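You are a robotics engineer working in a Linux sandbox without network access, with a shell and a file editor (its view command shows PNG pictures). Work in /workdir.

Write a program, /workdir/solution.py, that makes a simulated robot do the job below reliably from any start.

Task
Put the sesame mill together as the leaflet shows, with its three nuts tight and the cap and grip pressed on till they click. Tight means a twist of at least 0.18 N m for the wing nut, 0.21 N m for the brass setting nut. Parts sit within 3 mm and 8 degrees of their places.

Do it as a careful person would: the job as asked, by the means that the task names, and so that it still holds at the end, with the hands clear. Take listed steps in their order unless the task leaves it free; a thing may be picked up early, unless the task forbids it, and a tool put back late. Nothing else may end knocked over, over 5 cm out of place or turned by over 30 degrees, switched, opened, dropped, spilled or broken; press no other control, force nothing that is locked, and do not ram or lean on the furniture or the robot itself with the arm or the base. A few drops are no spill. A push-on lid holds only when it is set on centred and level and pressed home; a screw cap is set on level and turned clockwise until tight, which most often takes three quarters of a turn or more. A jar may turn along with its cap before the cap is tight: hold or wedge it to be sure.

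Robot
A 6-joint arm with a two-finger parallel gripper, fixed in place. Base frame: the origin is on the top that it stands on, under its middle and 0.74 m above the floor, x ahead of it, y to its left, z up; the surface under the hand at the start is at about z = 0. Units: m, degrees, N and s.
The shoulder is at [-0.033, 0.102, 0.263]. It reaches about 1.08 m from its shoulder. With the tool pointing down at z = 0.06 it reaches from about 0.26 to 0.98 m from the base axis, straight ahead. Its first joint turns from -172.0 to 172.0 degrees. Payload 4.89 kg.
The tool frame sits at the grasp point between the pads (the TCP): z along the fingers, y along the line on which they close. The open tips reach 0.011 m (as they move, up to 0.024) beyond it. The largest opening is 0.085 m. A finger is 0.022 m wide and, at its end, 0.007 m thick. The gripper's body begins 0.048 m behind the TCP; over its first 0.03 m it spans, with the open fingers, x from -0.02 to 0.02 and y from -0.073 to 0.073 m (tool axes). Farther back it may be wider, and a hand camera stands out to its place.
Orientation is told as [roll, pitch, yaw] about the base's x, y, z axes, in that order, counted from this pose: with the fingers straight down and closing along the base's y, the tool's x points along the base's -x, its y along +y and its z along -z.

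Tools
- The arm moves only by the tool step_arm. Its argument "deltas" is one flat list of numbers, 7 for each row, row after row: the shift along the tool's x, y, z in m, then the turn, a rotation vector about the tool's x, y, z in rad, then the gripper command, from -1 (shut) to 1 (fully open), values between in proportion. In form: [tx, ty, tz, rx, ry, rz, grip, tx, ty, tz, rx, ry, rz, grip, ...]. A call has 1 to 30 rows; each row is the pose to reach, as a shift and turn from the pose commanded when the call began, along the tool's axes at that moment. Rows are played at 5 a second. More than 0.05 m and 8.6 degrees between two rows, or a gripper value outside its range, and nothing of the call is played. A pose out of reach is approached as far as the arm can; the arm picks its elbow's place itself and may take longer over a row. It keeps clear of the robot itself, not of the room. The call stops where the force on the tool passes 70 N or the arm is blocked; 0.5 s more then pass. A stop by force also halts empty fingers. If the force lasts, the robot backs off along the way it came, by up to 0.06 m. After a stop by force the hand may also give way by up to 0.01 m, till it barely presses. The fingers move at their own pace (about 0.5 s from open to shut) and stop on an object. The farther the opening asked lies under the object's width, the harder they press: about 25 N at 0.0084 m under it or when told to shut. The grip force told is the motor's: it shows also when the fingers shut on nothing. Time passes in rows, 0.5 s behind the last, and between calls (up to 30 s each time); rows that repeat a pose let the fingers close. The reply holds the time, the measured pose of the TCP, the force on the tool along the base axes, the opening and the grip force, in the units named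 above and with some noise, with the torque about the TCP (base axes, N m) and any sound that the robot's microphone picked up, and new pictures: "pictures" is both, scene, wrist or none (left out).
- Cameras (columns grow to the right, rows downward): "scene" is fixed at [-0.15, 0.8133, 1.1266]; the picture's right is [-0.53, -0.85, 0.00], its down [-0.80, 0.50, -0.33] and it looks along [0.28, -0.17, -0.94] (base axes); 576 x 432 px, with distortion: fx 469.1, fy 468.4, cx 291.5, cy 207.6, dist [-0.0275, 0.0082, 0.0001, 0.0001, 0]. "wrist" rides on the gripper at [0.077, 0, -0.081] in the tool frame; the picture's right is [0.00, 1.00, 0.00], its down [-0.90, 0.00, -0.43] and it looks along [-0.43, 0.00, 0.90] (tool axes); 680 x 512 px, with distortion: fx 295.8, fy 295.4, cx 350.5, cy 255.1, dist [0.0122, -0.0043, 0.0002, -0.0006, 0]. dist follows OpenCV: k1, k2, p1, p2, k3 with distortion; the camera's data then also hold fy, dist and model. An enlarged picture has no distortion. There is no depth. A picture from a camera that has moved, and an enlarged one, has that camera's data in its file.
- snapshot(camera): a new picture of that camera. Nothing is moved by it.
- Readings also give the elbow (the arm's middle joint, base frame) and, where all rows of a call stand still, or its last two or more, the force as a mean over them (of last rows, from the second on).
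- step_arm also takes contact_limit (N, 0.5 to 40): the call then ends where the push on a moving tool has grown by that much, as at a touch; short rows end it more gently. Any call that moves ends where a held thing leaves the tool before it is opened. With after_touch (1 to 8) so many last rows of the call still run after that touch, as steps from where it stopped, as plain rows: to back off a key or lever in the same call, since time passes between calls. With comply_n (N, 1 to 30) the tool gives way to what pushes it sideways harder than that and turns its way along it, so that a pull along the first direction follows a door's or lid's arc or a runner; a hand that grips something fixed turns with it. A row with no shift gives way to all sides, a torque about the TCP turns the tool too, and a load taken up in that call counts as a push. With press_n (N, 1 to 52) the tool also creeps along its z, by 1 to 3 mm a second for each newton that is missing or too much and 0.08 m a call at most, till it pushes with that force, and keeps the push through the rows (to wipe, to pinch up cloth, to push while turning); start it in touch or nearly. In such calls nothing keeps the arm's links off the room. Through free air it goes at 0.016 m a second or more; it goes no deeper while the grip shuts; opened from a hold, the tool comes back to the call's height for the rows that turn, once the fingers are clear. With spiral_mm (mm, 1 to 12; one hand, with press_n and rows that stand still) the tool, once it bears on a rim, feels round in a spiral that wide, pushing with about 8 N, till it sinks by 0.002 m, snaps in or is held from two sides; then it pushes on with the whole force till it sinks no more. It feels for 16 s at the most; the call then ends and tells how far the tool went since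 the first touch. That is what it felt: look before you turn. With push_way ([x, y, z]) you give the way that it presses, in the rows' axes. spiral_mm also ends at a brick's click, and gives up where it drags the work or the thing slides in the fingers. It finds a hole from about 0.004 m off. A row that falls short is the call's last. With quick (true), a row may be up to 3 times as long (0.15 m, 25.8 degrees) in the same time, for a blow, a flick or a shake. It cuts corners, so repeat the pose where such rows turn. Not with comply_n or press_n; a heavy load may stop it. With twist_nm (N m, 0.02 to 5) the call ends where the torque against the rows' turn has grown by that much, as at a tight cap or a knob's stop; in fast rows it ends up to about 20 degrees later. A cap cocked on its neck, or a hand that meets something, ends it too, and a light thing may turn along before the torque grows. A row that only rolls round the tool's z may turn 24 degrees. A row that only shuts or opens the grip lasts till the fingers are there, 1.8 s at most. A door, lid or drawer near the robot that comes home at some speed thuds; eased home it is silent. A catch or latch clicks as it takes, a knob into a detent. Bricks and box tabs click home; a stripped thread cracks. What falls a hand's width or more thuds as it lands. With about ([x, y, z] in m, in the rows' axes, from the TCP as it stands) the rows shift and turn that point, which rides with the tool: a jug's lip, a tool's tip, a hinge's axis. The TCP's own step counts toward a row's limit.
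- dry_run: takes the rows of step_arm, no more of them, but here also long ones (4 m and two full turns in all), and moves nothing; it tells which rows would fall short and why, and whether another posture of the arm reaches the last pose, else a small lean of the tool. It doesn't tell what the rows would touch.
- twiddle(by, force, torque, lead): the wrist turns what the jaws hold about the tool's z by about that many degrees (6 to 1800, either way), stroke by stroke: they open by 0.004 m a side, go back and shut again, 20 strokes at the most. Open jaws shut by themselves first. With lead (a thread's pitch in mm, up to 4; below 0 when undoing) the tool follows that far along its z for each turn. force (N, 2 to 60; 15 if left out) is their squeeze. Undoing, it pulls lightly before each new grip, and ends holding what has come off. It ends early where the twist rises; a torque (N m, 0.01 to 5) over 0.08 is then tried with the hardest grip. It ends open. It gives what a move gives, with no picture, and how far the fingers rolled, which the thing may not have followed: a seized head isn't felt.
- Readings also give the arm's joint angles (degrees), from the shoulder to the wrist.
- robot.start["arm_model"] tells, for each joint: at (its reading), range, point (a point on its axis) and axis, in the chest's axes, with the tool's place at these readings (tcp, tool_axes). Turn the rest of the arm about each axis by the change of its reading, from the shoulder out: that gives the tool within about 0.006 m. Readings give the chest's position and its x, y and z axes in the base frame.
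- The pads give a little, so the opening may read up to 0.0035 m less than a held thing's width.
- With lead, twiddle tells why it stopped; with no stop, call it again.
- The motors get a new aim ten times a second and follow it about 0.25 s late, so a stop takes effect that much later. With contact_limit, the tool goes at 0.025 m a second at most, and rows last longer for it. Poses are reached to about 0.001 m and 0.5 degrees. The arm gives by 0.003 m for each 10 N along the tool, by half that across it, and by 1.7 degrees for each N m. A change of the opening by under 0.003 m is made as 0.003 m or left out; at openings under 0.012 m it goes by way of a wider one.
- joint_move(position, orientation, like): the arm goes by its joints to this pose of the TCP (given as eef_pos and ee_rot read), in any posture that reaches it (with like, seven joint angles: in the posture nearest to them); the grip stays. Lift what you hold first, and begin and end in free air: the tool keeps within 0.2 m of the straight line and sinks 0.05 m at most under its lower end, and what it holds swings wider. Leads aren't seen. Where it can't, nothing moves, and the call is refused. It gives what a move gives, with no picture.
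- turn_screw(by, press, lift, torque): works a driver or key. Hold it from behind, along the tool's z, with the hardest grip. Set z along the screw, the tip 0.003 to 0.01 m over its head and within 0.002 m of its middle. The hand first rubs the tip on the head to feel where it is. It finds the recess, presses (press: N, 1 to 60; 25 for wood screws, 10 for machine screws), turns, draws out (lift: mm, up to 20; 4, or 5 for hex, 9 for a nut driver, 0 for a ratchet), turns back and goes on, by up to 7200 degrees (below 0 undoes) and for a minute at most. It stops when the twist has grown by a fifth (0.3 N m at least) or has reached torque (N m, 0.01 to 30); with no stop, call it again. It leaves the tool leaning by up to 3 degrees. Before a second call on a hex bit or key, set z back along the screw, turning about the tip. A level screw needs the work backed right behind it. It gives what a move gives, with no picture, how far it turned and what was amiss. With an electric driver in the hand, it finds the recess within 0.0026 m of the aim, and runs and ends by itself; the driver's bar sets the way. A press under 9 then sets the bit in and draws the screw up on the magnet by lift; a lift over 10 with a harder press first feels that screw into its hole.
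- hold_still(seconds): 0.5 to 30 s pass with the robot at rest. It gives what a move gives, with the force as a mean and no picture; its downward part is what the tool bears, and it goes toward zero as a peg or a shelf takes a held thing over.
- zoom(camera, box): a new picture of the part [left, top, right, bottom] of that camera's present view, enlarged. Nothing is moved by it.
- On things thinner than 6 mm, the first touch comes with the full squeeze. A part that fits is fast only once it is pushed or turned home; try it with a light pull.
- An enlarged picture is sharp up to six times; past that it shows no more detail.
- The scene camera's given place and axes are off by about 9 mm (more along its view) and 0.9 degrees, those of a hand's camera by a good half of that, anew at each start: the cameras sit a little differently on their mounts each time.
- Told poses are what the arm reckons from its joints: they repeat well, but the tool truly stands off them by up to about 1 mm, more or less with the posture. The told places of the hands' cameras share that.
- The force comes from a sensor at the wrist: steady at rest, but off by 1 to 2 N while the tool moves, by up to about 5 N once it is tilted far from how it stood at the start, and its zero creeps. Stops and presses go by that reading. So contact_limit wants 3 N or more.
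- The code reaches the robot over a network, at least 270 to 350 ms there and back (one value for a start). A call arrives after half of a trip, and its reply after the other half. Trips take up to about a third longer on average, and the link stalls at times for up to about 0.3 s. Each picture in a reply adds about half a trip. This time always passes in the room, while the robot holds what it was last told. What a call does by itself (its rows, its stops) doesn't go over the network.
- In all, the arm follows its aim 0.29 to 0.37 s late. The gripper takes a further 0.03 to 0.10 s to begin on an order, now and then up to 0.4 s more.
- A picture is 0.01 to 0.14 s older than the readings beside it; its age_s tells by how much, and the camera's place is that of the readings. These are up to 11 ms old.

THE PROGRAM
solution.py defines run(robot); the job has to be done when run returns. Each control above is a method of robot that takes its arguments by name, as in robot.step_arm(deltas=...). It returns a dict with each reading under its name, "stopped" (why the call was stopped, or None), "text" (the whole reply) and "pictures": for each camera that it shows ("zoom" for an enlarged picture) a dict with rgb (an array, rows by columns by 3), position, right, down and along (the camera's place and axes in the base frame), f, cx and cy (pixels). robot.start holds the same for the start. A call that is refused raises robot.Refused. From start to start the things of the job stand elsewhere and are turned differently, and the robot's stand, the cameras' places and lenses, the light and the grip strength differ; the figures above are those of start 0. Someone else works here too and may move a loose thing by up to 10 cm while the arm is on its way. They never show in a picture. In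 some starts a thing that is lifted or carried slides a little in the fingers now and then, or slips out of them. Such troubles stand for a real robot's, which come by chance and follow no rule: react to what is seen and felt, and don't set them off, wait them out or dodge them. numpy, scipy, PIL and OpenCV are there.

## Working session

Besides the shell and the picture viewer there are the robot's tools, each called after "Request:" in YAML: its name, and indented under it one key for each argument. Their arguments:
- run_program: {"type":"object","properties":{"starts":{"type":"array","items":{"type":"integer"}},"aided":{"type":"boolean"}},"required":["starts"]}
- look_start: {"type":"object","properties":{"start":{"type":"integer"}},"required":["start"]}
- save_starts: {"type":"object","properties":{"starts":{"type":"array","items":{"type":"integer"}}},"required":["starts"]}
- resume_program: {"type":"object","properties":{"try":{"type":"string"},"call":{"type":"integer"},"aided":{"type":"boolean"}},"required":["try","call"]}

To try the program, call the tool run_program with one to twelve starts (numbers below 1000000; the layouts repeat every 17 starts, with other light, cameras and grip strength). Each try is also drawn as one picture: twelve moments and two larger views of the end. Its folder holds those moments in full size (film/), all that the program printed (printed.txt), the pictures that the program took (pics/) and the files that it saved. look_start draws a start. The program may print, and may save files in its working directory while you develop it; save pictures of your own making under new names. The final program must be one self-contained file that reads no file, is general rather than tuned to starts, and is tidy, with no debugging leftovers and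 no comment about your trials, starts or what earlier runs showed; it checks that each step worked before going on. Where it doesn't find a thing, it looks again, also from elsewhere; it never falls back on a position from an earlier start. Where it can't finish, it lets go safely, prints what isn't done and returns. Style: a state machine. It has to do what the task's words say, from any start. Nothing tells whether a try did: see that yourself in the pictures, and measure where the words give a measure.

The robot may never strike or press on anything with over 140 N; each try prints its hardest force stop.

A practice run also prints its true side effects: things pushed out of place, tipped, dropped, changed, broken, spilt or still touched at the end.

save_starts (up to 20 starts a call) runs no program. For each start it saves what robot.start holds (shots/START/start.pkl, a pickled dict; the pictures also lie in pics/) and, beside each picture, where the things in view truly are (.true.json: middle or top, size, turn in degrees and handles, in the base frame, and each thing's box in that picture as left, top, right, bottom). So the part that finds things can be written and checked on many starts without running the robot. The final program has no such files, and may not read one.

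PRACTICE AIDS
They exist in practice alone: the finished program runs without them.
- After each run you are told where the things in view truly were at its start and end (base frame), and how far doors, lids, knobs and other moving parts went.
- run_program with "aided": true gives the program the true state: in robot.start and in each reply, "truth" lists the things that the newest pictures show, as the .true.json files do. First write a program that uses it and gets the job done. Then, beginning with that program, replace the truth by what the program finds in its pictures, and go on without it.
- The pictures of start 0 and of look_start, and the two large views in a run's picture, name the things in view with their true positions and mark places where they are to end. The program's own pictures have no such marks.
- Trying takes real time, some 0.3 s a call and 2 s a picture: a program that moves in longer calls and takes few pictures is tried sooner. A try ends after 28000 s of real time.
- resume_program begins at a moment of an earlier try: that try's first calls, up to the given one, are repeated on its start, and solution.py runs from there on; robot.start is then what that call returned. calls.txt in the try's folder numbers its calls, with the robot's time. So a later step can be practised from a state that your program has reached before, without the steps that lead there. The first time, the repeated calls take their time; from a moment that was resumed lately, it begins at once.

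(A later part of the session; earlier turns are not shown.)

```bash
cd /workdir; cat src/a_geom.py
```

```text
"""Puts the sesame mill together as its leaflet shows.

The hand's camera finds the mill and the parts by matching their edges. A state machine (Job, at the end) then takes
one part after the other, sets it in, fastens it and looks whether it sits right; after a setback it frees the hand,
looks for the part again and goes on.

Lengths are in mm and angles in degrees. A pose is a 4 x 4 matrix in the robot's base frame.
"""
from contextlib import suppress
from functools import cached_property, lru_cache
from itertools import product
from typing import NamedTuple

import cv2
import numpy as np
from scipy.optimize import least_squares
from scipy.spatial.distance import cdist
from scipy.spatial.transform import Rotation

# ---------------------------------------------------------------- poses

UP = np.array([0.0, 0.0, 1.0])
FINGERS_DOWN = np.diag([-1.0, 1.0, -1.0, 1.0])


def shift(x=0.0, y=0.0, z=0.0):
    pose = np.eye(4)
    pose[:3, 3] = x, y, z
    return pose


def turn(x=0.0, y=0.0, z=0.0):
    """The pose turned by this rotation vector."""
    pose = np.eye(4)
    pose[:3, :3] = cv2.Rodrigues(np.radians([x, y, z], dtype=float))[0]
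    return pose


def upright(x, y, z=0.0, yaw=0.0):
    return shift(x, y, z) @ turn(z=yaw)


def raised(pose, height):
    return shift(z=height) @ pose


def turned_about(point, *vector):
    return shift(*point) @ turn(*vector) @ shift(*np.negative(point))


def inverse(pose):
    back = np.eye(4)
    back[:3, :3] = pose[:3, :3].T
    back[:3, 3] = -pose[:3, :3].T @ pose[:3, 3]
    return back


def carry(pose, points):
    return np.asarray(points, float) @ pose[:3, :3].T + pose[:3, 3]


def turn_vector(pose):
    return np.degrees(Rotation.from_matrix(pose[:3, :3]).as_rotvec())


def yaw_of(pose):
    return np.degrees(np.arctan2(pose[1, 0], pose[0, 0]))


def tilt_of(pose):
    return np.degrees(np.arccos(np.clip(pose[2, 2], -1, 1)))


def wrap(angle, period=360.0):
    return (angle + period / 2) % period - period / 2


def heading(angle):
    return np.array([np.cos(np.radians(angle)), np.sin(np.radians(angle)), 0.0])


def bearing(vector):
    return np.degrees(np.arctan2(vector[1], vector[0]))


def length(vector):
    return np.linalg.norm(vector, axis=-1)


def apart(one, other):
    """Level distance between two poses."""
    return length(one[:2, 3] - other[:2, 3])


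# ---------------------------------------------------------------- shapes

def oblong(x0, x1, y0, y1):
    return [(x0, y0), (x1, y0), (x1, y1), (x0, y1)]


def hexagon(across_flats):
    return [tuple(heading(30 + 60 * k)[:2] * across_flats / np.sqrt(3)) for k in range(6)]


class Shape:
    """A thing's solid, and the edges that show in a picture of it, in its own frame (z up from its foot).

    period is the turn about z after which it looks the same; 0 for a round thing.
    """

    def __init__(self, pitch, period=0):
        self.pitch, self.period = pitch, period
        self.points, self.tangents = np.zeros((0, 3)), np.zeros((0, 3))
        self.lathes, self.blocks, self.walls = [], [], []

    def _add(self, points, tangents):
        self.points, self.tangents = np.vstack([self.points, points]), np.vstack([self.tangents, tangents])
        return self

    def ring(self, radius, z, at=(0, 0), span=(0, 360)):
        count = max(int(np.radians(span[1] - span[0]) * radius / self.pitch), int((span[1] - span[0]) / 30), 2)
        angle = np.radians(span[0] + (np.arange(count) + 0.5) * (span[1] - span[0]) / count)
        cos, sin = np.cos(angle), np.sin(angle)
        return self._add(np.c_[at[0] + radius * cos, at[1] + radius * sin, z + 0 * cos], np.c_[-sin, cos, 0 * cos])

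    def line(self, start, end, weight=1):
        start, span = np.array(start, float), np.subtract(end, start)
        count = max(round(weight * length(span) / self.pitch), 2)
        along = (np.arange(count)[:, None] + 0.5) / count
        return self._add(start + span * along, np.tile(span / length(span), (count, 1)))

    def outline(self, corners, z):
        for start, end in zip(corners, corners[1:] + corners[:1]):
            self.line((*start, z), (*end, z))
        return self

    def lathe(self, profile, at=(0, 0), bore=0.0, silhouette=True):
        """A turned solid; profile lists (radius, z) from the foot up, bore is a radius or such a list."""
        radii, heights = np.array(profile, float).T
        bores = np.array([(bore, 0)] if np.isscalar(bore) else bore, float).T
        self.lathes.append((np.array(at, float), radii, heights, bores))
        for (r0, z0), (r1, z1) in zip(profile, profile[1:]):
            if silhouette and z1 - z0 > 1:
                count = max(round((z1 - z0) / self.pitch), 2)
                for part in (np.arange(count) + 0.5) / count:
                    self.walls.append((*at, r0 + (r1 - r0) * part, z0 + (z1 - z0) * part, (r1 - r0) / (z1 - z0)))
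        return self

    def block(self, x0, x1, y0, y1, z0, z1):
        self.blocks.append((np.array([x0 + x1, y0 + y1, z0 + z1]) / 2, np.abs([x1 - x0, y1 - y0, z1 - z0]) / 2))
        return self

    def contains(self, points, skin=0.0):
        """Which points lie in the solid, at least skin under its surface."""
        inside = np.zeros(points.shape[:-1], bool)
        z = points[..., 2]
        for at, radii, heights, bores in self.lathes:
            radius = np.hypot(points[..., 0] - at[0], points[..., 1] - at[1])
            bore = np.interp(z, bores[1], bores[0])
            inside |= ((z > heights[0] + skin) & (z < heights[-1] - skin)
                       & (radius < np.interp(z, heights, radii) - skin) & ((radius > bore + skin) | (bore == 0)))
        for middle, half in self.blocks:
            inside |= (np.abs(points - middle) < half - skin).all(-1)
        return inside

    def edges(self, eye):
        """Points and directions of the fixed edges, and of the round walls' outlines as seen from eye."""
        if not self.walls:
            return self.points, self.tangents
        x, y, radius, z, slope = np.array(self.walls).T
        cos = (radius + slope * (eye[2] - z)) / np.maximum(np.hypot(eye[0] - x, eye[1] - y), 1e-6)
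        shown = np.abs(cos) < 0.95
        points, tangents = [self.points], [self.tangents]
        for side in (-1, 1):
            angle = np.arctan2(eye[1] - y, eye[0] - x) + side * np.arccos(np.clip(cos, -1, 1))
            points.append(np.c_[x + radius * np.cos(angle), y + radius * np.sin(angle), z][shown])
            tangents.append(np.c_[slope * np.cos(angle), slope * np.sin(angle), np.ones_like(z)][shown])
        return np.vstack(points), np.vstack(tangents)

    def from_above(self, pose):
        """The edges that show from straight above in this pose and run about level, in the pose's outer frame."""
        up = pose[2, :3]
        points, tangents = self.edges(1e5 * up + 1)
        covered = self.contains(points[:, None] + np.arange(1, 70)[:, None] * up, 0.45).any(1)
        shown = ~covered & (np.abs(tangents @ up) < 0.6 * length(tangents)) & (carry(pose, points)[:, 2] > 2)
        level = tangents[shown] @ pose[:3, :3].T * (1, 1, 0)
        return carry(pose, points[shown]), level / length(level)[:, None]

    @cached_property
    def whole(self):
        """The same shape, with those edges too that tell which way up it lies."""
        whole = Shape(self.pitch, self.period)
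        whole.blocks = self.blocks
        for at, radii, heights, bores in self.lathes:
            whole.lathe(list(zip(radii, heights)), at, bores.T)
            for radius, z in ((radii[0], heights[0]), (radii[-1], heights[-1])):
                whole.ring(radius - 0.2, z, at)
                if np.interp(z, bores[1], bores[0]):
                    whole.ring(np.interp(z, bores[1], bores[0]) + 0.4, z, at)
        new = cdist(whole.points, self.points).min(1) > max(self.pitch, 3 if self.period else 0)
        whole.points, whole.tangents = whole.points[new], whole.tangents[new]
        return whole._add(self.points, self.tangents)

    @cached_property
    def bounds(self):
        corners = [middle + side * half for middle, half in self.blocks for side in (-1, 1)]
        for at, radii, heights, _ in self.lathes:
            corners += [(*(at - radii.max()), heights[0]), (*(at + radii.max()), heights[-1])]
        return np.min(corners, 0), np.max(corners, 0)

    @property
    def middle(self):
        return np.mean(self.bounds, 0)

    @cached_property
    def cloud(self):
        """Points all over the surface, for measuring clearances."""
        points = []
        for at, radii, heights, _ in self.lathes:
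            for z in np.linspace(heights[0], heights[-1], int((heights[-1] - heights[0]) / 6) + 2):
                radius = np.interp(z, heights, radii)
                angles = np.linspace(0, 360, max(int(1.3 * radius), 8), endpoint=False)
                points += [heading(angle) * radius + (*at, z) for angle in angles]
        for middle, half in self.blocks:
            axes = [np.linspace(-size, size, int(size / 3) + 2) for size in half]
            grid = np.stack(np.meshgrid(*axes), -1).reshape(-1, 3)
            points += list(grid[(np.abs(grid) > half - 1e-6).any(1)] + middle)
        return np.array(points)

    @cached_property
    def corners(self):
        """The eight corners of each block."""
        return np.array([middle + half * list(product((-1, 1), repeat=3)) for middle, half in self.blocks])

    @cached_property
    def body(self):
        """Points inside the solid."""
        axes = [np.linspace(low, high, 19) for low, high in zip(*self.bounds)]
        grid = np.stack(np.meshgrid(*axes), -1).reshape(-1, 3)
        return grid[self.contains(grid, 1.0)]

    def distances(self, points):
        """How far each point is from the blocks of this shape; below 0 inside one."""
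        outs = [np.abs(points - middle) - half for middle, half in self.blocks]
        return np.min([length(np.maximum(out, 0)) + np.minimum(out.max(-1), 0) for out in outs], 0)


# The mill's frame lies on the table under the axle; the drawer goes in along +x.
PLATE_TOP, DECK_TOP, STUD_TOP, AXLE_TOP = 8.0, 54.0, 90.0, 168.5
DECK_SIDE, STUD_OFFSET, CRANK_THROW = 82.0, 64.0, 72.0


def mill_shape():
    shape = Shape(3.0, 360)
    shape.block(-49.5, 58, -66, 66, 46, DECK_TOP).block(-33.5, 42, -DECK_SIDE, DECK_SIDE, 46, DECK_TOP)
    shape.block(-124, 64, -60, 60, 0, PLATE_TOP)
    shape.lathe([(4, DECK_TOP), (4, AXLE_TOP)], silhouette=False).ring(3.1, AXLE_TOP)
    shape.line((-49.3, -64, 53.6), (-49.3, 64, 53.6)).line((57.8, -64, 53.6), (57.8, 64, 53.6))
    shape.line((-123.8, -58, 7.7), (-123.8, 58, 7.7))
    for side in (-1, 1):
        shape.block(-48, 56, 27 * side, 42 * side, PLATE_TOP, 46)
        for x in (-33.5, 42):
            shape.lathe([(16, 46), (16, DECK_TOP)], at=(x, 66 * side), silhouette=False)
        shape.lathe([(3, DECK_TOP), (3, STUD_TOP)], at=(0, STUD_OFFSET * side), silhouette=False)
        shape.ring(4.75, 53.4, at=(0, 19 * side)).ring(2.2, STUD_TOP, at=(0, STUD_OFFSET * side))
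        shape.line((-32, 81.9 * side, 53.6), (40, 81.9 * side, 53.6))
        shape.line((-118, 59.8 * side, 7.7), (-55, 59.8 * side, 7.7))
    return shape


def ring_shape(radius, bore, height, pitch=1.2):
    shape = Shape(pitch).lathe([(radius, 0), (radius, height)], bore=bore)
    return shape.ring(radius - 0.2, height - 0.1).ring(bore + 0.5, height - 0.2).ring(radius - 0.1, 0.1)


def drawer_shape():
    """Its frame lies under the middle of the box, with the handle toward -x."""
    shape = Shape(2.5, 360).block(-48, 48, -26, 26, 0, 4).block(-72, -48, -7, 7, 10, 31)
    for side in (-1, 1):
        shape.block(-48, 48, 22 * side, 26 * side, 0, 34).block(44 * side, 48 * side, -26, 26, 0, 34)
        shape.line((-45, 25.6 * side, 33.4), (45, 25.6 * side, 33.4))
        shape.line((-41, 22.2 * side, 33.4), (41, 22.2 * side, 33.4))
        shape.line((47.6 * side, -23, 33.4), (47.6 * side, 23, 33.4))
        shape.line((44.2 * side, -19, 33.4), (44.2 * side, 19, 33.4))
        shape.line((-70, 6.7 * side, 30.5), (-50, 6.7 * side, 30.5), weight=3)
        shape.line((-46, 25.8 * side, 0.3), (46, 25.8 * side, 0.3))
    shape.line((-71.6, -5, 30.5), (-71.6, 5, 30.5), weight=3)
    for side in (-1, 1):
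        shape.whole.line((47.6 * side, -23, 0.3), (47.6 * side, 23, 0.3))
        shape.whole.line((-70, 6.7 * side, 10.5), (-50, 6.7 * side, 10.5))
        for x, y, low, high in ((-71.6, 6.7, 12, 29), (-47.6, 25.6, 2, 32), (47.6, 25.6, 2, 32)):
            shape.whole.line((x, y * side, low), (x, y * side, high))
    return shape


def disc_shape():
    """Its flats face along y; only its top is ribbed."""
    shape = Shape(1.8, 180).lathe([(25, 0), (25, 11.8)], bore=8.7, silhouette=False).ring(8.9, 11.8)
    for side in (-1, 1):
        shape.block(20 * side, 26 * side, -10, 10, 0, 11.8)
        shape.ring(27.8, 11.8, span=(90 + 90 * side - 60, 90 + 90 * side + 60))
        shape.line((-12, 24.9 * side, 11.8), (12, 24.9 * side, 11.8))
        for angle in (54, 126):
            shape.line(heading(angle) * 11 * side + 11.8 * UP, heading(angle) * 26 * side + 11.8 * UP)
    shape.whole = Shape(1.8, 180).lathe([(25, 0), (25, 12.8)], bore=8.7, silhouette=False)
    shape.whole.blocks, shape.whole.walls = shape.blocks, Shape(1.8).lathe([(27.8, 0), (27.8, 11.8)]).walls
    shape.whole._add(np.vstack([shape.points, shape.points * (1, 1, 0)]), np.vstack([shape.tangents] * 2))
    for x, y in product((-12.3, 12.3), (-25, 25)):
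        shape.whole.line((x, y, 1), (x, y, 11))
    for angle, half, edge in product(range(-45, 46, 15), (0, 180), (-0.65, 0.65)):
        shape.whole.line(*carry(turn(z=angle + half), [(13, edge, 12.2), (23, edge, 12.2)]))
    return shape


def runner_shape():
    """Two flats of its hexagon face along x."""
    shape = Shape(1.6, 60).lathe([(28, 0), (28, 12)]).lathe([(10, 12), (10, 54)])
    shape.lathe([(7, 54), (7, 67)], bore=4.4, silhouette=False)
    shape.ring(27.8, 11.9).ring(9.8, 53.9).ring(4.7, 66.9).outline(hexagon(13.7), 66.9)
    for k in range(6):
        shape.ring(3.7, 11.9, at=heading(60 * k)[:2] * 15)
    return shape


def housing_shape():
    """Its ears lie along x."""
    shape = Shape(2.5, 180).lathe([(35, 0), (35, 31)], bore=[(30, 26), (18, 26.1)])
    shape.lathe([(22, 31), (22, 44)], bore=18).ring(21.8, 43.9).ring(18.2, 43.9).ring(34.8, 30.8)
    for side in (-1, 1):
        shape.block(35 * side, 75 * side, -11, 11, 0, 8).ring(3.8, 7.8, at=(STUD_OFFSET * side, 0))
        shape.line((74.8 * side, -5, 7.8), (74.8 * side, 5, 7.8))
        for edge in (-10.8, 10.8):
            shape.line((37 * side, edge, 7.8), (68 * side, edge, 7.8))
    for side, edge in product((-1, 1), (-10.8, 10.8)):
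        shape.whole.line((37 * side, edge, 0.2), (68 * side, edge, 0.2))
    return shape


def wing_nut_shape():
    """Its wings lie along x."""
    shape = Shape(0.9, 180).lathe([(7, 0), (7, 11)], bore=3.3).ring(6.8, 11).ring(3.9, 11)
    for side in (-1, 1):
        shape.block(6 * side, 12 * side, -1.7, 1.7, 3, 11).block(11 * side, 17 * side, -1.7, 1.7, 9, 19)
        shape.outline(oblong(11.4 * side, 16.2 * side, -1.5, 1.5), 19)
        for edge in (-1.6, 1.6):
            shape.line((7.2 * side, edge, 11.6), (11.2 * side, edge, 18.6))
    rim = [(7, 1.4), (11.8, 3), (16.9, 12), (15.8, 18.8)]
    for side, edge, ((x0, z0), (x1, z1)) in product((-1, 1), (-1.6, 1.6), zip(rim, rim[1:])):
        shape.whole.line((x0 * side, edge, z0), (x1 * side, edge, z1))
    return shape


def hopper_shape():
    shape = Shape(3.0).lathe([(25.5, 0), (25.5, 12), (45, 32)], bore=[(22.7, 12), (42, 32)], silhouette=False)
    return shape.ring(45, 32).ring(42, 32).ring(22.7, 12)


def crank_shape():
    """Its frame lies under the hub, with the arm along +x."""
    end = (CRANK_THROW, 0)
    shape = Shape(1.6, 360).lathe([(14, 0), (14, 12)], bore=8).block(13, 63, -7, 7, 2, 10)
    shape.lathe([(10.5, 0), (10.5, 12)], at=end).lathe([(3.8, 12), (3.8, 24)], at=end, silhouette=False)
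    shape.ring(13.8, 11.9).ring(10.3, 11.9, at=end).outline(hexagon(15.3), 11.9)
    shape.line((15, -6.6, 9.6), (61, -6.6, 9.6)).line((15, 6.6, 9.6), (61, 6.6, 9.6))
    for side in (-1, 1):
        shape.whole.line((15, 6.6 * side, 2.2), (61, 6.6 * side, 2.2))
        shape.whole.line((CRANK_THROW + 3.8 * side, 0, 13), (CRANK_THROW + 3.8 * side, 0, 23), weight=3)
    return shape


def cap_shape():
    shape = Shape(1.0).lathe([(8, 0), (8, 10), (7.2, 13.5), (4, 16)], bore=[(4.2, 9), (0, 9.1)])
    return shape.ring(4, 16).ring(7.9, 10).ring(7.9, 0.1)


def grip_shape():
    shape = Shape(1.5).lathe([(10.5, 0), (10.5, 13), (13.4, 23), (13.4, 28), (9.6, 35)], bore=[(4.2, 13), (0, 13.1)])
    shape.ring(9.6, 35).ring(13.4, 25).ring(10.4, 0.1).whole.ring(10.4, 13)
    return shape


def setting_nut_shape():
    shape = Shape(1.8).lathe([(9, 0), (9, 4)], silhouette=False).lathe([(15.9, 4), (15.9, 14)], bore=4.4)
    return shape.ring(15.7, 13.9).ring(4.9, 13.8).ring(15.8, 4.1)


MILL = mill_shape()
SHAPES = {
    'drawer': drawer_shape(), 'bush': ring_shape(8, 4.3, 13), 'disc': disc_shape(), 'runner': runner_shape(),
    'housing': housing_shape(), 'spacer': ring_shape(8, 3.3, 12), 'wing nut': wing_nut_shape(),
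    'hopper': hopper_shape(), 'crank': crank_shape(), 'collar': ring_shape(11, 4.4, 8),
    'nut': setting_nut_shape(), 'cap': cap_shape(), 'grip': grip_shape()}


def tip_reach(gap):
    """How far the fingertips stand beyond the TCP at this opening."""
    return np.sqrt(57.15 ** 2 - (gap / 2 - 6) ** 2) - 32.85


@lru_cache(maxsize=64)
def hand_shape(gap, whole=True):
    """The fingers at this opening in the tool frame; whole adds the body, the camera and the wrist."""
    shape, tip, half = Shape(3.0), tip_reach(gap), gap / 2
    for side in (-1, 1):
        shape.block(-11, 11, half * side, (half + 7.5) * side, tip - 38, tip)
        shape.block(-11, 11, half * side, (half + 14) * side, tip - 38, tip - 12)
        shape.block(-19, 19, half * side, (half + 31) * side, tip - 62, tip - 36)
        shape.block(-19, 19, 8 * side, (48 + gap / 3.4) * side, -52, -38)
        shape.block(-20, 20, 0, (62.5 + gap / 8.1) * side, -100, -48)
    if whole:
        shape.block(-38, 38, -38, 38, -150, -78).block(-62, 60, -22, 22, -150, -100)
        shape.block(55, 100, -24, 24, -125, -80).block(-55, 55, -55, 55, -300, -150)
    return shape
```

```bash
cd /workdir; cat src/c_arm.py; cat src/g_fit.py; cat runs/040_start129/calls.txt | sed -n 58,100p | tr '\n' ';'; cat dev_base.py; cat build.sh; cat devlib.py; cat t23.py
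```

```text
# ---------------------------------------------------------------- moving

FIRST_AXIS, SHOULDER_HEIGHT, WRIST_OFFSET = np.array([60.0, 0, 0]), 263.0, 133.7
UPPER_ARM, FOREARM, WRIST_LINK, WRIST_TO_TCP, ARM_RADIUS = 425.0, 392.0, 100.0, 242.0, 60.0
SHUT, FULL_OPENING, ROLL_LIMIT, FOLD_LIMIT, HOVER, TRAVEL_HEIGHT = 0.0, 85.0, 168.0, 48.0, 40.0, 250.0


class Setback(Exception):
    """A step did not go as it should."""


def posture(tool):
    """For a pose of the tool: the first joint, the last joint, and the way from the shoulder to the wrist."""
    wrist = tool[:3, 3] - WRIST_TO_TCP * tool[:3, 2] - FIRST_AXIS
    first = bearing(wrist) - np.degrees(np.arcsin(min(WRIST_OFFSET / length(wrist[:2]), 1)))
    across = heading(first + 90)
    outward = np.cross(tool[:3, 2], across)
    outward /= length(outward) + 1e-9
    roll = np.degrees(np.arctan2(tool[:3, 1] @ outward, -tool[:3, 0] @ outward))
    return first, roll, wrist - WRIST_LINK * outward - WRIST_OFFSET * across - SHOULDER_HEIGHT * UP


def wrist_roll(start, goal):
    """About how far the tool rolls between two poses, going the way round that the last joint allows."""
    (first0, roll0, _), (first1, roll1, _) = posture(start), posture(goal)
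    return roll1 - roll0 - wrap(first1 - first0)


def upper_arm_rise(way):
    """The upper arm's angle over the level, for this way from the shoulder to the wrist."""
    stretch = length(way)
    bend = (UPPER_ARM ** 2 + stretch ** 2 - FOREARM ** 2) / (2 * UPPER_ARM * stretch)
    return np.arcsin(way[2] / stretch) + np.arccos(np.clip(bend, -1, 1))


def reach_error(tool):
    """0 where the arm has room for this pose; 1 where it is too far out, -1 where it is too near the robot."""
    first, _, way = posture(tool)
    if length(way) > UPPER_ARM + FOREARM - 12:
        return 1
    return -1 if way @ heading(first) < 0 or length(way) < 163 or np.degrees(upper_arm_rise(way)) > 103 else 0


def forearm(tool):
    """Points along the middle of the forearm and the wrist's housings, for this pose of the tool."""
    first, _, way = posture(tool)
    shoulder, rise, across = FIRST_AXIS + SHOULDER_HEIGHT * UP, upper_arm_rise(way), heading(first + 90)
    elbow, end = shoulder + UPPER_ARM * (np.cos(rise) * heading(first) + np.sin(rise) * UP), shoulder + way
    bend, wrist = end + WRIST_OFFSET * across, carry(tool, (0, 0, -WRIST_TO_TCP))
    links = (elbow, end, 14), (end - 30 * across, bend, 6), (bend, wrist, 4)
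    return np.vstack([np.linspace(*link) for link in links])


def wrist_is_free(tool):
    """Whether the last joint is within its range, and the hand is not folded against the forearm."""
    first, roll, _ = posture(tool)
    return abs(roll) < ROLL_LIMIT and abs(tool[:3, 2] @ heading(first + 90)) < np.sin(np.radians(FOLD_LIMIT))


def reachable(tool):
    return reach_error(tool) == 0 and wrist_is_free(tool)


def within_reach(tool):
    """The pose, moved toward or away from the robot until the arm has room to spare."""
    outward = heading(bearing(tool[:3, 3] - FIRST_AXIS))
    for _ in range(60):
        error = reach_error(shift(*(10 * outward)) @ tool) + reach_error(shift(*(-10 * outward)) @ tool)
        if not error:
            break
        tool = shift(*(-5 * np.sign(error) * outward)) @ tool
    return tool


def hand_at(position, yaw, lean=0.0, toward=0.0):
    """The tool with its fingers down, or leaning so that they point toward that bearing."""
    return shift(*position) @ turn(*(heading(toward - 90) * lean)) @ turn(z=yaw) @ FINGERS_DOWN


def swing_between(one, other):
    """The rotation vector that takes one direction into the other."""
    swing = np.cross(one, other)
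    return swing * np.degrees(np.arctan2(length(swing), one @ other)) / (length(swing) + 1e-12)


def waypoints(start, goal, level=False):
    """The way from one pose in free air to another, over everything on the table; level keeps a held part so."""
    def climb(pose):
        reach = length((pose[:3, 3] - FIRST_AXIS)[:2])
        inward = heading(bearing(pose[:3, 3] - FIRST_AXIS)) * (np.clip(reach, 500, 720) - reach)
        top, lean = shift(*inward) @ raised(pose, max(TRAVEL_HEIGHT - pose[2, 3], 0)), swing_between(pose[:3, 2], -UP)
        straight = [turned_about(top[:3, 3], *lean) @ top] if length(lean) > 35 and not level else []
        leaning = [top] if wrist_is_free(top) or not straight else []
        return [within_reach(raised(pose, max(115 - pose[2, 3], 0))), *leaning, *straight]

    up, down = climb(start), climb(goal)[::-1]
    swing = -wrist_roll(up[-1], down[0])
    swing += wrap(yaw_of(goal @ inverse(start)) - swing)
    parts = np.linspace(0, 1, int(abs(swing) / 23.5) + 2)[1:-1] if level else []
    across = [within_reach(shift(*((1 - part) * up[-1] + part * down[0])[:3, 3]) @ turn(z=swing * part)
                           @ shift(*-start[:3, 3]) @ start) for part in parts]
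    return [*up, *across, *down, goal]


def clearance(tool, gap, cloud):
    return hand_shape(round(gap)).distances(carry(inverse(tool), cloud)).min(initial=np.inf)


def approach(tool):
    """Poses from over a hold down to it; the last stretch runs in the plane of the pads, at a low angle along them."""
    back = UP - tool[2, 1] * tool[:3, 1]
    back = -25 * tool[:3, 2] if abs(tool[2, 0]) > 0.7 else back / length(back) * (15 + 10 * abs(tool[2, 1]))
    return [shift(*(back + HOVER * UP)) @ tool, shift(*back) @ tool, tool]


def free_space(tool, gap, cloud):
    """How clear hand and arm stay on the last stretch down to this pose."""
    near, links = cloud[length(cloud[:, :2] - tool[:2, 3]) < 290], forearm(tool)
    by_the_arm = min(cdist(links, cloud[cloud[:, 2] > 45]).min(), links[:, 2].min() - 45) - ARM_RADIUS
    near = near[hand_shape(round(gap)).distances(carry(inverse(raised(tool, HOVER / 2)), near)) < HOVER]
    return min(by_the_arm, *(clearance(raised(tool, height), gap, near) for height in np.linspace(0, HOVER, 8)))


def room(tool, gap, cloud):
    """The free space on the way to a hold and from it; below 0 where the hand can't get there."""
    way = approach(tool)
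    if not all(map(reachable, way)) or abs(posture(tool)[1]) > ROLL_LIMIT - 6:
        return -1.0
    return min(free_space(pose, gap, cloud) for pose in way[1:])


class Arm:
    """The robot's controls, with the commanded pose kept track of."""

    def __init__(self, robot):
        self.robot, self.mount, self.clicks = robot, CAMERA_MOUNT, 0
        self._read(robot.start)
        self.aim, self.opening, self.exact = self.pose, self.gap, False

    def _read(self, reply):
        self.reply, self.stopped = reply, reply['stopped']
        self.pose = shift(*np.multiply(reply['eef_pos'], 1000))
        self.pose[:3, :3] = Rotation.from_euler('xyz', reply['ee_rot'], degrees=True).as_matrix()
        self.pose = self.pose @ FINGERS_DOWN
        self.gap = reply['finger_gap'] * 1000
        self.force, self.twist = np.array(reply['contact_force']), -self.pose[:3, 2] @ reply['torque']
        self.clicks += sum(line.startswith('heard') and ('snap' in line or 'click' in line)
                           for line in reply['text'].splitlines())

    def _deltas(self, poses, openings):
        deltas = []
        for pose, opening in zip(poses, openings):
            step = inverse(self.aim) @ pose
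            deltas += [*step[:3, 3] / 1000, *np.radians(turn_vector(step)),
                       np.clip(2 * opening / FULL_OPENING - 1, -1, 1)]
        return [float(value) for value in deltas]

    def play(self, poses, openings=None, **options):
        """One call through these poses; tells whether it ran to its end."""
        openings = [self.opening] * len(poses) if openings is None else openings
        self._read(self.robot.step_arm(deltas=self._deltas(poses, openings), **options))
        self.opening = openings[-1]
        fell_short = 'out of reach' in self.reply['text']
        if fell_short or 'press_n' in options:
            self.aim = self.pose
        else:
            self.aim = poses[-1] if self.stopped is None else self._nearest([self.aim, *poses])
        ended = self.stopped is None and not fell_short
        self.exact &= ended and 'press_n' not in options
        return ended

    def _nearest(self, poses):
        """The place on the way through these poses that the tool has got to."""
        way = [start @ shift(*(part * step[:3, 3])) @ turn(*(part * turn_vector(step)))
               for start, step in ((start, inverse(start) @ end) for start, end in zip(poses, poses[1:]))
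               for part in np.linspace(0, 1, 25)]
        return min(way, key=lambda pose: np.sum(((pose - self.pose) * (57, 57, 57, 1)) ** 2))

    def route(self, start, goal, step):
        """Poses on the straight way to goal."""
        swing, expected = swing_between(start[:3, 2], goal[:3, 2]), wrist_roll(start, goal)
        roll = expected + wrap(yaw_of(inverse(turn(*swing) @ start) @ goal) - expected)
        way = goal[:3, 3] - start[:3, 3]
        only_rolls = length(way) < 0.01 and length(swing) < 0.01
        turning = np.hypot(roll, length(swing)) / (20 if only_rolls else 8)
        count = int(np.ceil(max(length(way) / step, turning, 1)))
        origin = shift(*-start[:3, 3]) @ start
        return [shift(*(start[:3, 3] + way * part)) @ turn(*(swing * part)) @ origin @ turn(z=roll * part)
                for part in np.arange(1, count + 1) / count]

    def move(self, *goals, opening=None, step=45.0, rest=0, **options):
        """Goes through the goals on straight lines; tells whether it got there."""
        poses, start = [], self.aim
        for goal in goals:
            poses, start = poses + self.route(start, goal, step), goal
        poses += [start] * rest
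        if opening is not None:
            self.opening = opening
        calls = -(-len(poses) // 30)
        size = -(-len(poses) // calls)
        return all(self.play(poses[first:first + size], **options) for first in range(0, len(poses), size))

    def go(self, *goals, roughly=False, **options):
        """A move through free air; roughly lets it end where the arm's reach does."""
        if not self.move(*goals, **options) and (self.stopped or not roughly):
            raise Setback('the arm was stopped on its way: ' + str(self.stopped or 'out of reach'))

    def can_go(self, *goals):
        """Asks the robot whether it can follow the straight lines through these goals."""
        poses, start = [], self.aim
        for goal in goals:
            way = self.route(start, goal, 45.0)
            if not all(map(wrist_is_free, way)):
                return False
            poses, start = poses + way[:0:-8][::-1] + way[:len(way) == 1], goal
        return 'fall short' not in self.robot.dry_run(deltas=self._deltas(poses, [self.opening] * len(poses)))['text']

    def sync(self):
        """In free air: makes the commanded pose exactly known again after a stop."""
        if not self.exact:
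            angles = Rotation.from_matrix((self.aim @ FINGERS_DOWN)[:3, :3]).as_euler('xyz', degrees=True)
            with suppress(self.robot.Refused):
                self._read(self.robot.joint_move(position=(self.aim[:3, 3] / 1000).tolist(),
                                                 orientation=angles.tolist(), like=self.reply['joint angles']))
                self.exact = self.stopped is None

    def land(self, goal):
        """Comes to rest at goal; the joints stick in short moves, so a miss is mended by a new run-up."""
        self.go(goal, rest=2)
        for attempt in range(3):
            if apart(self.pose, goal) < 0.5:
                return
            aside = shift(*(heading(bearing(goal[:3, 3] - FIRST_AXIS) + 60 + 120 * attempt) * 7 + 3 * UP)) @ goal
            self.go(aside, aside, goal, rest=3)

    def wait(self, seconds=0.5):
        self._read(self.robot.hold_still(seconds=seconds))

    def set_opening(self, opening):
        self.play([self.aim] * 2, [opening] * 2)

    def look(self, point=None, radius=None):
        """A picture of what lies within radius of point; of the camera's whole field if they are left out."""
        low, high = np.zeros(2), CAMERA_SIZE
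        if point is not None:
            local = carry(inverse(self.pose @ self.mount), point)
            depth = max(local[2], 30.0)
            half = np.minimum(max(CAMERA_FOCAL * radius / depth, 43) * CAMERA_SIZE / CAMERA_SIZE[1], CAMERA_SIZE / 2)
            middle = np.clip(local[:2] / depth * CAMERA_FOCAL + CAMERA_CENTRE, half, CAMERA_SIZE - half)
            low, high = middle - half, middle + half
        reply = self.robot.zoom(camera='wrist', box=[int(value) for value in (*low, *high)])
        return View(reply['pictures']['zoom'], self.pose[:3, 3], self.gap, self.mount)



# ---------------------------------------------------------------- fastening

FIRM_TWIST = 0.26  # N m; more than either kind of nut has to have


def slide_in(hand, seat):
    """Sets the held drawer on the plate and slides it in as far as seat."""
    arm, start = hand.arm, hand.arm.pose @ hand.held
    arm.move(raised(arm.aim, 0.5 - hand.height_over(seat)), step=5, contact_limit=7, rest=1)
    if not arm.move(shift(*(seat - start)[:2, 3]) @ arm.aim, step=5, contact_limit=9, rest=1):
        raise Setback('it does not enter its slot')
    hand.lower(seat, 5)


def push_home(hand, drawer):
    """Pushes the drawer to its stop, with a finger on either side of its handle."""
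    arm, mill = hand.arm, hand.bench.mill

    def behind(x):
        return mill @ shift(x - 58.3, 0, PLATE_TOP + 17) @ FINGERS_DOWN @ turn(y=-20) @ shift(z=-tip_reach(22))

    start = behind((inverse(mill) @ drawer.pose)[0, 3] - 10)
    hand.travel(raised(start, 50), opening=22)
    if not arm.move(start, step=6, contact_limit=7):
        raise Setback('the fingers met something behind it')
    arm.move(behind(6), step=5, contact_limit=12)
    arm.go(behind(-30), raised(behind(-30), 60), step=15)


def screw(hand, nut, seat):
    """Runs a nut down its thread stroke by stroke, and tightens it; tells whether it is tight."""
    arm, thread, winged = hand.arm, nut.thread, nut.kind == 'wing nut'
    width, foot, yaw = nut.holds[0].width, max(nut.pose[2, 3], seat[2, 3]), yaw_of(nut.pose)
    lean, stroke = (7, 180) if winged else (0, 300)  # leaning keeps the knuckles off the axle

    def stand(yaw):
        toward_axle = bearing((hand.bench.mill - seat)[:3, 3])
        return hand_at((*seat[:2, 3], foot + 7), yaw, lean, toward_axle) @ shift(z=4 - tip_reach(width))

    def wound_back():
        """The place to grip from which the wrist has far to roll; a wing nut is taken between its wings."""
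        if winged:
            return min(stand(yaw), stand(yaw + 180), key=lambda tool: abs(posture(tool)[1] + 75))
        return stand(posture(stand(0))[0] + 152)

    def roll(by, per_row, **options):
        parts = np.linspace(0, 1, int(np.ceil(by / per_row)) + 1)[1:]
        return arm.play([arm.aim @ shift(z=thread.pitch * by * part / 360) @ turn(z=by * part)
                         for part in (*parts, 1)], **options)

    def grip():
        """Takes the nut, and tells the twist that the hand reads when it is free."""
        arm.sync()
        arm.move(wound_back(), step=7, contact_limit=8, rest=1)
        idle = arm.twist
        arm.set_opening(SHUT)
        if abs(arm.gap - width) > 2.5:
            raise Setback('it is not between the pads')
        return idle

    def let_go():
        arm.set_opening(width + 10)
        lift = 20 * winged
        arm.go(raised(arm.aim, lift), raised(wound_back(), lift), rest=1)

    def tighten(idle):
        """Turns on in small steps till the twist is reached, or it proves that the nut still runs free."""
        twists = [0.0]
        while max(twists) < thread.tight and len(twists) < (37 if max(twists) > 0.1 else 11):
            roll(3, 3)
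            twists.append(arm.twist - idle)
        DEBUG_NOTE('tighten', nut.name, _, round(foot, 1), np.round(twists, 2), arm.gap)
        return max(twists)

    hand.travel(raised(wound_back(), 25), opening=width + 10)
    snug, twist = False, 0.0
    for _ in range(int((nut.travel + 3) / thread.pitch * 2) + 8):
        idle, begun = grip(), posture(arm.pose)[1]
        if snug:
            snug, twist = False, tighten(idle)
        else:
            per_row = 12 if foot > seat[2, 3] + 1.5 else 7
            snug = not roll(min(stroke, 29 * per_row, ROLL_LIMIT - 3 - begun), per_row, twist_nm=0.09)
        foot = max(foot - thread.pitch * (posture(arm.pose)[1] - begun) / 360, seat[2, 3])
        yaw = yaw_of(arm.pose @ FINGERS_DOWN)
        if twist > FIRM_TWIST:
            break
        let_go()
    arm.set_opening(width + 12)
    arm.go(raised(arm.aim, 30), step=10)
    return twist > FIRM_TWIST


def press(hand, part, seat):
    """Presses on a part with the shut fingertips, harder and harder till it clicks or the push is at its limit."""
    arm, clicks = hand.arm, hand.arm.clicks
    top = part.pose[2, 3] + part.height
    over = hand_at((*seat[:2, 3], top + 6), yaw_of(hand.bench.mill)) @ shift(z=-tip_reach(SHUT))
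    hand.travel(over, opening=SHUT)
    idle = arm.force[2]
    arm.move(raised(over, seat[2, 3] + part.height - top - 12), step=3, contact_limit=4)
    for _ in range(20):
        if arm.force[2] - idle > 52 or arm.clicks > clicks:
            break
        arm.play([raised(arm.aim, -2)] * 2)
    DEBUG_NOTE('press', part.name, round(arm.force[2] - idle), arm.clicks - clicks, round(arm.pose[2, 3] - tip_reach(0), 1))
    arm.go(raised(over, 20), step=8)
58 124.7 s step_arm;59 127.1 s step_arm;60 127.4 s zoom;61 151.4 s dry_run;62 152.6 s joint_move;63 156.5 s step_arm;64 160.3 s step_arm;65 161.8 s step_arm;66 163.1 s hold_still;67 165.1 s step_arm;68 166.5 s step_arm;69 169.2 s step_arm;70 173.3 s step_arm;71 173.7 s zoom;72 177.0 s step_arm;73 177.3 s zoom;74 184.7 s step_arm;75 185.0 s zoom;76 191.4 s step_arm;77 191.6 s zoom;78 197.7 s step_arm;79 198.1 s zoom;80 227.0 s dry_run;81 231.4 s step_arm;82 235.1 s step_arm;83 236.7 s step_arm;84 237.9 s hold_still;85 239.9 s step_arm;86 241.2 s step_arm;87 244.0 s step_arm;88 247.3 s step_arm;89 247.6 s zoom;90 250.9 s step_arm;91 251.3 s zoom;92 258.7 s step_arm;93 259.0 s zoom;94 265.3 s step_arm;95 265.6 s zoom;96 271.8 s step_arm;97 272.1 s zoom;98 303.2 s hold_still;99 304.6 s step_arm;100 306.0 s step_arm;
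import pickle, time, os, json
np.set_printoptions(suppress=True,precision=2,linewidth=250)
KIND={'meal drawer':'drawer','short brass bush':'bush','lower grinding disc':'disc','mill runner':'runner','mill housing':'housing','white spacer':'spacer','wing nut':'wing nut','steel hopper':'hopper','mill crank':'crank','blue collar':'collar','brass setting nut':'nut','axle cap':'cap','crank grip':'grip'}
def true_pose(t):
    k=KIND[t['name']]; c=np.array(t['centre'])*1000; p=upright(c[0],c[1],0,t['yaw'])
    if k=='drawer': p=p@turn(z=90)@shift(x=12)
    if k=='crank': p=p@shift(x=-34.3)
    return k,p
def vdump(v): return dict(rgb=cv2.imencode('.png',v.rgb)[1],gap=v.gap,mount=v.mount,focal=v.focal,centre=v.centre,tool=v.tool)
LOG=[]; RB=[None]; LF=open('log.txt','w')
def log(*a): print(RB[0].n if RB[0] else '',*a,file=LF,flush=True)
def overlay(view,shape,poses):
    im=view.rgb[...,::-1].copy()
    for po,col in zip(poses,((0,255,255),(255,0,255))):
        p,n=view.edges(shape,po)
        for q in view.project(carry(po,p)): cv2.circle(im,(int(round(q[0])),int(round(q[1]))),1,col,-1)
    return im
def tr(kind):
    return ['%s t%s y%s z%s'%(np.round(np.multiply(t['centre'],1000)).astype(int),t['tilt'],t['yaw'],t['foot_top_z']) for t in RB[0].last if KIND.get(t['name'])==kind]
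def DEBUG(tag,part,view,before,after,numbers,share):
    log(' ',tag,part.name,np.round(numbers,2),round(share,2),*(['| est',np.round(part.middle(after),1),'true',*tr(part.kind)] if RB[0].last else []))
    name='d%03d_%s_%s'%(RB[0].n,tag,part.kind.replace(' ',''))
    cv2.imwrite(name+'.jpg',overlay(view,part.shape,(before,after)))
    pickle.dump(dict(view=vdump(view),kind=part.kind,before=before,after=after,tag=tag,truth=RB[0].last,share=share,numbers=numbers),open(name+'.pkl','wb'))
def DEBUG_FOUND(part,found): log('  found',part.name,' '.join('%.2f/%.2f'%(m.merit,m.share)+str(np.round(part.middle(m.pose)))+'t%.0f'%tilt_of(m.pose) for m in found[:3]))
def extra(text): return [l[:200] for l in text.split('\n') if l.split(':')[0] not in ('time','eef_pos','ee_rot','contact_force','torque','finger_gap','gripper_force','joint angles','elbow','chest position','chest axes','mean force') and not l.startswith('joints allow')]
def DEBUG_NOTE(*a): log(' ',*[extra(x) if isinstance(x,str) and 'eef_pos' in x else x for x in a])
def DEBUG_STATE(job,state):
    log('STATE',state.__name__,job.part.name,'t=%.0f'%job.arm.reply['time'])
    rb=job.arm.robot; job.arm.robot=None; ref=job.troubles; job.troubles=None; rep=job.arm.reply; job.arm.reply={k:v for k,v in rep.items() if k!='pictures'}
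    strip=lambda o,no=():{k:v for k,v in vars(o).items() if k not in no}
    d=dict(n=rb.n,state=state.__name__,arm=strip(job.arm),bench=strip(job.bench,('arm','parts')),hand=dict(held=job.hand.held,hold=job.hand.hold and tuple(job.hand.hold)),
           parts=[{k:getattr(p,k) for k in('pose','steps','mounted','fastened','done')} for p in job.bench.parts],part=job.bench.parts.index(job.part),job=strip(job,('arm','bench','hand','part','troubles')))
    os.makedirs('st',exist_ok=True); pickle.dump(d,open('st/%d.pkl'%rb.n,'wb')); job.arm.robot=rb; job.troubles=ref; job.arm.reply=rep
class Rb:
    def __init__(s,robot,n=0): s.r=robot; s.n=n; s.last=[]; s.f=open('replies.txt','w'); RB[0]=s; s.Refused=robot.Refused
    def __getattr__(s,name):
        a=getattr(s.r,name)
        if not callable(a): return a
        def f(**k):
            s.n+=1; r=a(**k)
            s.f.write('%d %s %s\n   %s\n'%(s.n,name,{x:(y if x!='deltas' else len(y)//7) for x,y in k.items()},r['text'].replace('\n',' | ')[:1100])); s.f.flush()
            if r.get('pictures'): s.last=r.get('truth') or []
            for l in extra(r['text']):
                if name!='dry_run' and name!='zoom' and name!='snapshot' and not l.startswith(('stopped in row',)) or ('stopped' in l and 'as much as was asked' not in l and 'torque grew' not in l): log('    >',name,l)
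            return r
        return f
_locate=Bench.locate
def keep(self,tag,views,**k): pickle.dump(dict(views=[vdump(v) for v in views],mill=self.mill,tint=self.table_tint,leaflet=self.leaflet,poses=[p.pose for p in self.parts],truth=RB[0].last,**k),open('%s%03d.pkl'%(tag,RB[0].n),'wb'))
def locate(self,views): keep(self,'plan',views); _locate(self,views)
Bench.locate=locate
_near=Bench.matches_near
def near(self,part,views,middle,*a): keep(self,'near',views,name=part.name,middle=middle,args=a); return _near(self,part,views,middle,*a)
Bench.matches_near=near
_print=print
def restore(robot,run,n):
    d=pickle.load(open('/workdir/runs/%s/st/%d.pkl'%(run,n),'rb')); rb=Rb(robot,n)
    job=Job.__new__(Job); job.troubles=(Setback,robot.Refused,ValueError); job.arm=Arm.__new__(Arm); vars(job.arm).update(d['arm']); job.arm.robot=rb
    job.bench=Bench(job.arm,leaflet_order()); vars(job.bench).update(d['bench']); job.hand=Hand(job.arm,job.bench)
    job.hand.slack=0; job.hand.held=d['hand']['held']; job.hand.hold=d['hand']['hold'] and Hold(*d['hand']['hold'])
    for p,v in zip(job.bench.parts,d['parts']): vars(p).update(v)
    job.part=job.bench.parts[d['part']]; vars(job).update(d['job'])
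    return job,getattr(job,d['state'])
def run(robot):
    Job(Rb(robot)).run()
#!/bin/bash
# usage: build.sh [extra dev files]
cd /workdir; cat src/[a-h]_*.py > core.py; cat core.py "$@" > solution.py; python3 -m py_compile solution.py
import pickle, numpy as np, cv2
from core import *
import core
np.set_printoptions(suppress=True,precision=2,linewidth=160)
def mkview(d):
    v=View.__new__(View); v.rgb=d['rgb'] if d['rgb'].ndim==3 else cv2.imdecode(d['rgb'],1); v.gap=d['gap']; v.mount=d['mount']; v.focal=d['focal']; v.centre=d['centre']; v.tool=d['tool']
    v.size=np.array(v.rgb.shape[1::-1]); v.image=cv2.GaussianBlur(np.log(v.rgb.astype(np.float32)+20),(0,0),0.8); v._fields={}
    return v
def load(p):
    d=pickle.load(open(p,'rb')); d['views']=[mkview(x) for x in d['views']]; return d
def draw(view,items,solids=(),s=1):
    im=cv2.resize(view.rgb[...,::-1],None,fx=s,fy=s,interpolation=cv2.INTER_CUBIC).copy()
    for sh,po in items:
        p,n=view.edges(sh,po,solids)
        for q in view.project(carry(po,p)):
            cv2.circle(im,(int(round((q[0]+.5)*s-.5)),int(round((q[1]+.5)*s-.5))),1,(255,0,255),-1)
    return im
KIND={'meal drawer':'drawer','short brass bush':'bush','lower grinding disc':'disc','mill runner':'runner','mill housing':'housing','white spacer':'spacer','wing nut':'wing nut','steel hopper':'hopper','mill crank':'crank','blue collar':'collar','brass setting nut':'nut','axle cap':'cap','crank grip':'grip'}
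def true_pose(t):
    k=KIND[t['name']]; c=np.array(t['centre'])*1000; p=upright(c[0],c[1],0,t['yaw'])
    if k=='drawer': p=p@turn(z=90)@shift(x=12)
    if k=='crank': p=p@shift(x=-34.3)
    return k,p
def crop(view,c,r,items=(),solids=(),size=300):
    q=view.project(c); h=r*view.scale(c); s=size/(2*h)
    A=np.array([[s,0,size/2-s*q[0]],[0,s,size/2-s*q[1]]])
    im=cv2.warpAffine(view.rgb[...,::-1].copy(),A,(size,size),flags=cv2.INTER_CUBIC)
    for sh,po in items:
        p,n=view.edges(sh,po,solids)
        for u in view.project(carry(po,p)):
            u=A@(*u,1); cv2.circle(im,(int(round(u[0])),int(round(u[1]))),1,(255,0,255),-1)
    return im
class FA:
    aim=hand_at((250,400,300),0)
    def can_go(s,*a): return True
def job_at(run,n):
    d=pickle.load(open('/workdir/runs/%s/st/%d.pkl'%(run,n),'rb'))
    j=Job.__new__(Job); j.arm=FA(); j.bench=Bench(j.arm,leaflet_order()); vars(j.bench).update(d['bench']); j.hand=Hand(j.arm,j.bench)
    for p,v in zip(j.bench.parts,d['parts']): vars(p).update(v)
    j.part=j.bench.parts[d['part']]; return j
"""offline: plan every part in order on each layout, as laid out and with the part moved"""
from devlib import *
import glob,sys,time
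class Fake(Arm):
    def __init__(s): s.aim=hand_at((250,450,250),0); s.opening=85.; s.robot=s
    def dry_run(s,deltas): return {'text':''}
def one(run):
    n=sorted(int(f.split('/')[-1][:-4]) for f in glob.glob(run+'/st/*.pkl'))
    n=next(k for k in n if pickle.load(open('%s/st/%d.pkl'%(run,k),'rb'))['state'] not in('find_mill','survey'))
    j=job_at(run[5:],n); j.arm=j.bench.arm=j.hand.arm=Fake(); b=j.bench; out=[]; rng=np.random.default_rng(1); tries=bad=0
    for p in b.parts:
        j.part=p
        if p.pose is None: out.append(p.kind+':unseen')
        else:
            home=p.pose; h=j.hand.plan_hold(p,j.drop_offs)
            if h is None: out.append(p.kind+(':SHIFT' if j.hand.plan_shift(p) else ':NONE'))
            elif h.cost>5: out.append('%s:c%.0f'%(p.kind,h.cost))
            cloud=b.cloud(but=p)
            for k in range(int(sys.argv[1])):
                p.pose=shift(*(heading(rng.uniform(0,360))*rng.uniform(40,100)))@home@turn(z=rng.uniform(-30,30))
                if cdist(carry(p.pose,p.shape.cloud)[:,:2],cloud[:,:2]).min()<12: continue
                tries+=1
                if j.hand.plan_hold(p,j.drop_offs) is None:
                    out.append('moved %s%s:%s'%(p.kind,np.round(p.pose[:2,3]),'shift' if j.hand.plan_shift(p) else 'NONE'))
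        p.pose=j.seat(p); p.mounted=True
    return run[5:]+' %d '%tries+' '.join(out)
runs={}
for r in sorted(glob.glob('runs/0[23][0-9]_*')):
    if len(glob.glob(r+"/st/*.pkl"))>30 and "start" in r: runs[int(r.split('start')[1])%17]=r
from multiprocessing import Pool
for r in Pool(2).imap(one,[runs[k] for k in sorted(runs)]): print(r,flush=True)
```

```bash
cd /workdir; cat src/[a-h]_*.py > core.py; ls -d runs/*start10 runs/*start27 runs/*start112 runs/*start44 2>/dev/null; for r in runs/*start10 runs/*start27 runs/*start112; do echo == $r; grep -n -A14 "STATE take brass bush" $r/log.txt 2>/dev/null | head -24 | cut -c1-220; done
```

```text
runs/009_start10
runs/024_start10
runs/027_start10
runs/029_start27
runs/034_start112
runs/039_start10
== runs/009_start10
== runs/024_start10
27:59 STATE take brass bush t=130
28-63   confirm brass bush [-0.21  0.49 -0.  ] 0.92 | est [187.  674.8   6.5] true [187 674   7] t0 y-58.0 z[0.0, 0.013]
29-66 STATE put brass bush t=150
30-68   inspect brass bush [-0.09 -0.16 -0.07 -0.72  0.  ] 0.91 | est [250.4 600.7 180.3] true [250 601 181] t0 y167.0 z[0.174, 0.187]
31-73 STATE check brass bush t=171
32-75   seated brass bush [-0.01  0.35  0.09 -0.  ] 0.93 | est [250.5 600.6  60.6] true [250 600  61] t0 y167.0 z[0.054, 0.067]
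33-75 STATE choose brass bush t=174
34-75 STATE take lower disc t=174
35-79   confirm lower disc [ 0.31 -0.72  0.  ] 0.92 | est [153.5 909.3   5.9] true [154 909   6] t0 y-71.0 z[0.0, 0.012]
36-82 STATE put lower disc t=190
37-85   inspect lower disc [-0.25  0.07 -0.23  0.02 -0.08] 0.9 | est [250.3 600.6 178.8] true [251 600 179] t0 y90.0 z[0.173, 0.184]
38-90 STATE check lower disc t=213
39-92   seated lower disc [ 0.01  0.35  0.08 -0.21] 0.88 | est [250.5 600.6  60. ] true [251 600  60] t0 y90.0 z[0.054, 0.066]
40-92 STATE choose lower disc t=218
41-92 STATE take runner t=218
== runs/027_start10
== runs/039_start10
82:256 STATE take brass bush t=712
83-256 STATE set_aside brass bush t=712
84-258   SHIFT brass bush from t90 w16 c3.9 pick50,0 put-40,0 tilt0 fall11
85-268 STATE find brass bush t=745
86-272   found brass bush 0.80/0.90[ 51. 680.   6.]t0 0.23/0.56[ 50. 681.   8.]t90 0.22/0.54[ 50. 679.   8.]t90
87-278   found brass bush 0.38/0.85[ 51. 680.   6.]t0 0.09/0.68[ 51. 682.   8.]t90 0.08/0.61[ 49. 679.   8.]t90
88-278   examine brass bush [0.38 0.38 0.38] 0.85 | est [ 50.5 680.3   6.5] true [ 51 680   7] t0 y15.0 z[0.0, 0.013]
89:278 STATE take brass bush t=769
90-281   confirm brass bush [ 0.22  0.48 -0.  ] 0.78 | est [ 50.7 680.8   6.5] true [ 51 680   7] t0 y15.0 z[0.0, 0.013]
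91-284 RESULT brass bush from t90 steps 4
92-284 STATE recover brass bush t=788
93-292 CASE runner
94-292 STATE set_aside runner t=806
95-293   SHIFT runner from t0 w20 c1.6 pick-30,-0 put70,0 tilt100 fall5
96-304 STATE find runner t=842
97-308   found runner 0.41/0.79[ 56. 733.  19.]t110 0.02/0.42[132. 885.  33.]t0
98-314   found runner 0.28/0.68[ 56. 733.  19.]t110 0.02/0.33[ 61. 735.  19.]t110 0.01/0.26[ 69. 739.  33.]t0
99-314   examine runner [0.28 0.28 0.31] 0.72 | est [ 56.  732.7  19. ] true [ 56 732  19] t111 y-154.0 z[-0.02, 0.057]
100-314 STATE take runner t=868
101-314 STATE set_aside runner t=868
102-315   SHIFT runner from t110 w20 c2.4 pick60,-0 put-50,-0 tilt0 fall-0
103-326 STATE find runner t=907
== runs/029_start27
== runs/034_start112
27:93 STATE take brass bush t=193
28-93 STATE set_aside brass bush t=193
29-105 STATE find brass bush t=232
30-109   found brass bush 0.77/0.89[170. 770.   6.]t0 0.28/0.60[170. 769.   8.]t90 0.25/0.59[171. 771.   8.]t90
31-115   found brass bush 0.37/0.81[170. 770.   6.]t0 0.06/0.46[170. 769.   8.]t90 0.05/0.45[169. 770.   8.]t90
32-115   examine brass bush [0.37 0.37] 0.81 | est [170.1 770.4   6.5] true [170 771   7] t0 y-118.0 z[0.0, 0.013]
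33:115 STATE take brass bush t=260
34-118   confirm brass bush [-0.2   0.02 -0.  ] 0.77 | est [169.9 770.5   6.5] true [170 771   7] t0 y-118.0 z[0.0, 0.013]
35-121     > step_arm stopped in row 4: the held thing left the tool; the commanded pose is now the measured one
36-121 STATE recover brass bush t=278
37-125 STATE find brass bush t=285
38-129   found brass bush 0.77/0.90[170. 773.   6.]t0 0.32/0.69[171. 772.   8.]t90 0.25/0.60[170. 773.   8.]t90
39-135   found brass bush 0.38/0.81[170. 773.   6.]t0 0.05/0.45[168. 772.   8.]t90 0.05/0.43[170. 772.   8.]t90
40-135   examine brass bush [0.38 0.38] 0.81 | est [170.1 772.7   6.5] true [170 773   7] t0 y-120.0 z[0.0, 0.013]
41:135 STATE take brass bush t=311
42-139   confirm brass bush [ 0.33  0.44 -0.  ] 0.76 | est [170.4 773.2   6.5] true [170 773   7] t0 y-120.0 z[0.0, 0.013]
43-142 STATE put brass bush t=330
44-144   inspect brass bush [ 0.07 -0.05  0.13 -0.07 -0.  ] 0.83 | est [250.  598.9 179.8] true [250 599 180] t0 y-120.0 z[0.173, 0.186]
45-149 STATE check brass bush t=348
46-151   seated brass bush [ 0.02 -0.1  -0.11  0.  ] 0.96 | est [250.1 599.4  60.4] true [250 600  61] t0 y-120.0 z[0.054, 0.067]
47-151 STATE choose brass bush t=351
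48-151 STATE take lower disc t=351
49-154   confirm lower disc [ 0.01  1.2  -0.  ] 0.98 | est [153.4 909.1   5.9] true [154 909   6] t0 y-71.0 z[0.0, 0.012]
50-157 STATE put lower disc t=366
```

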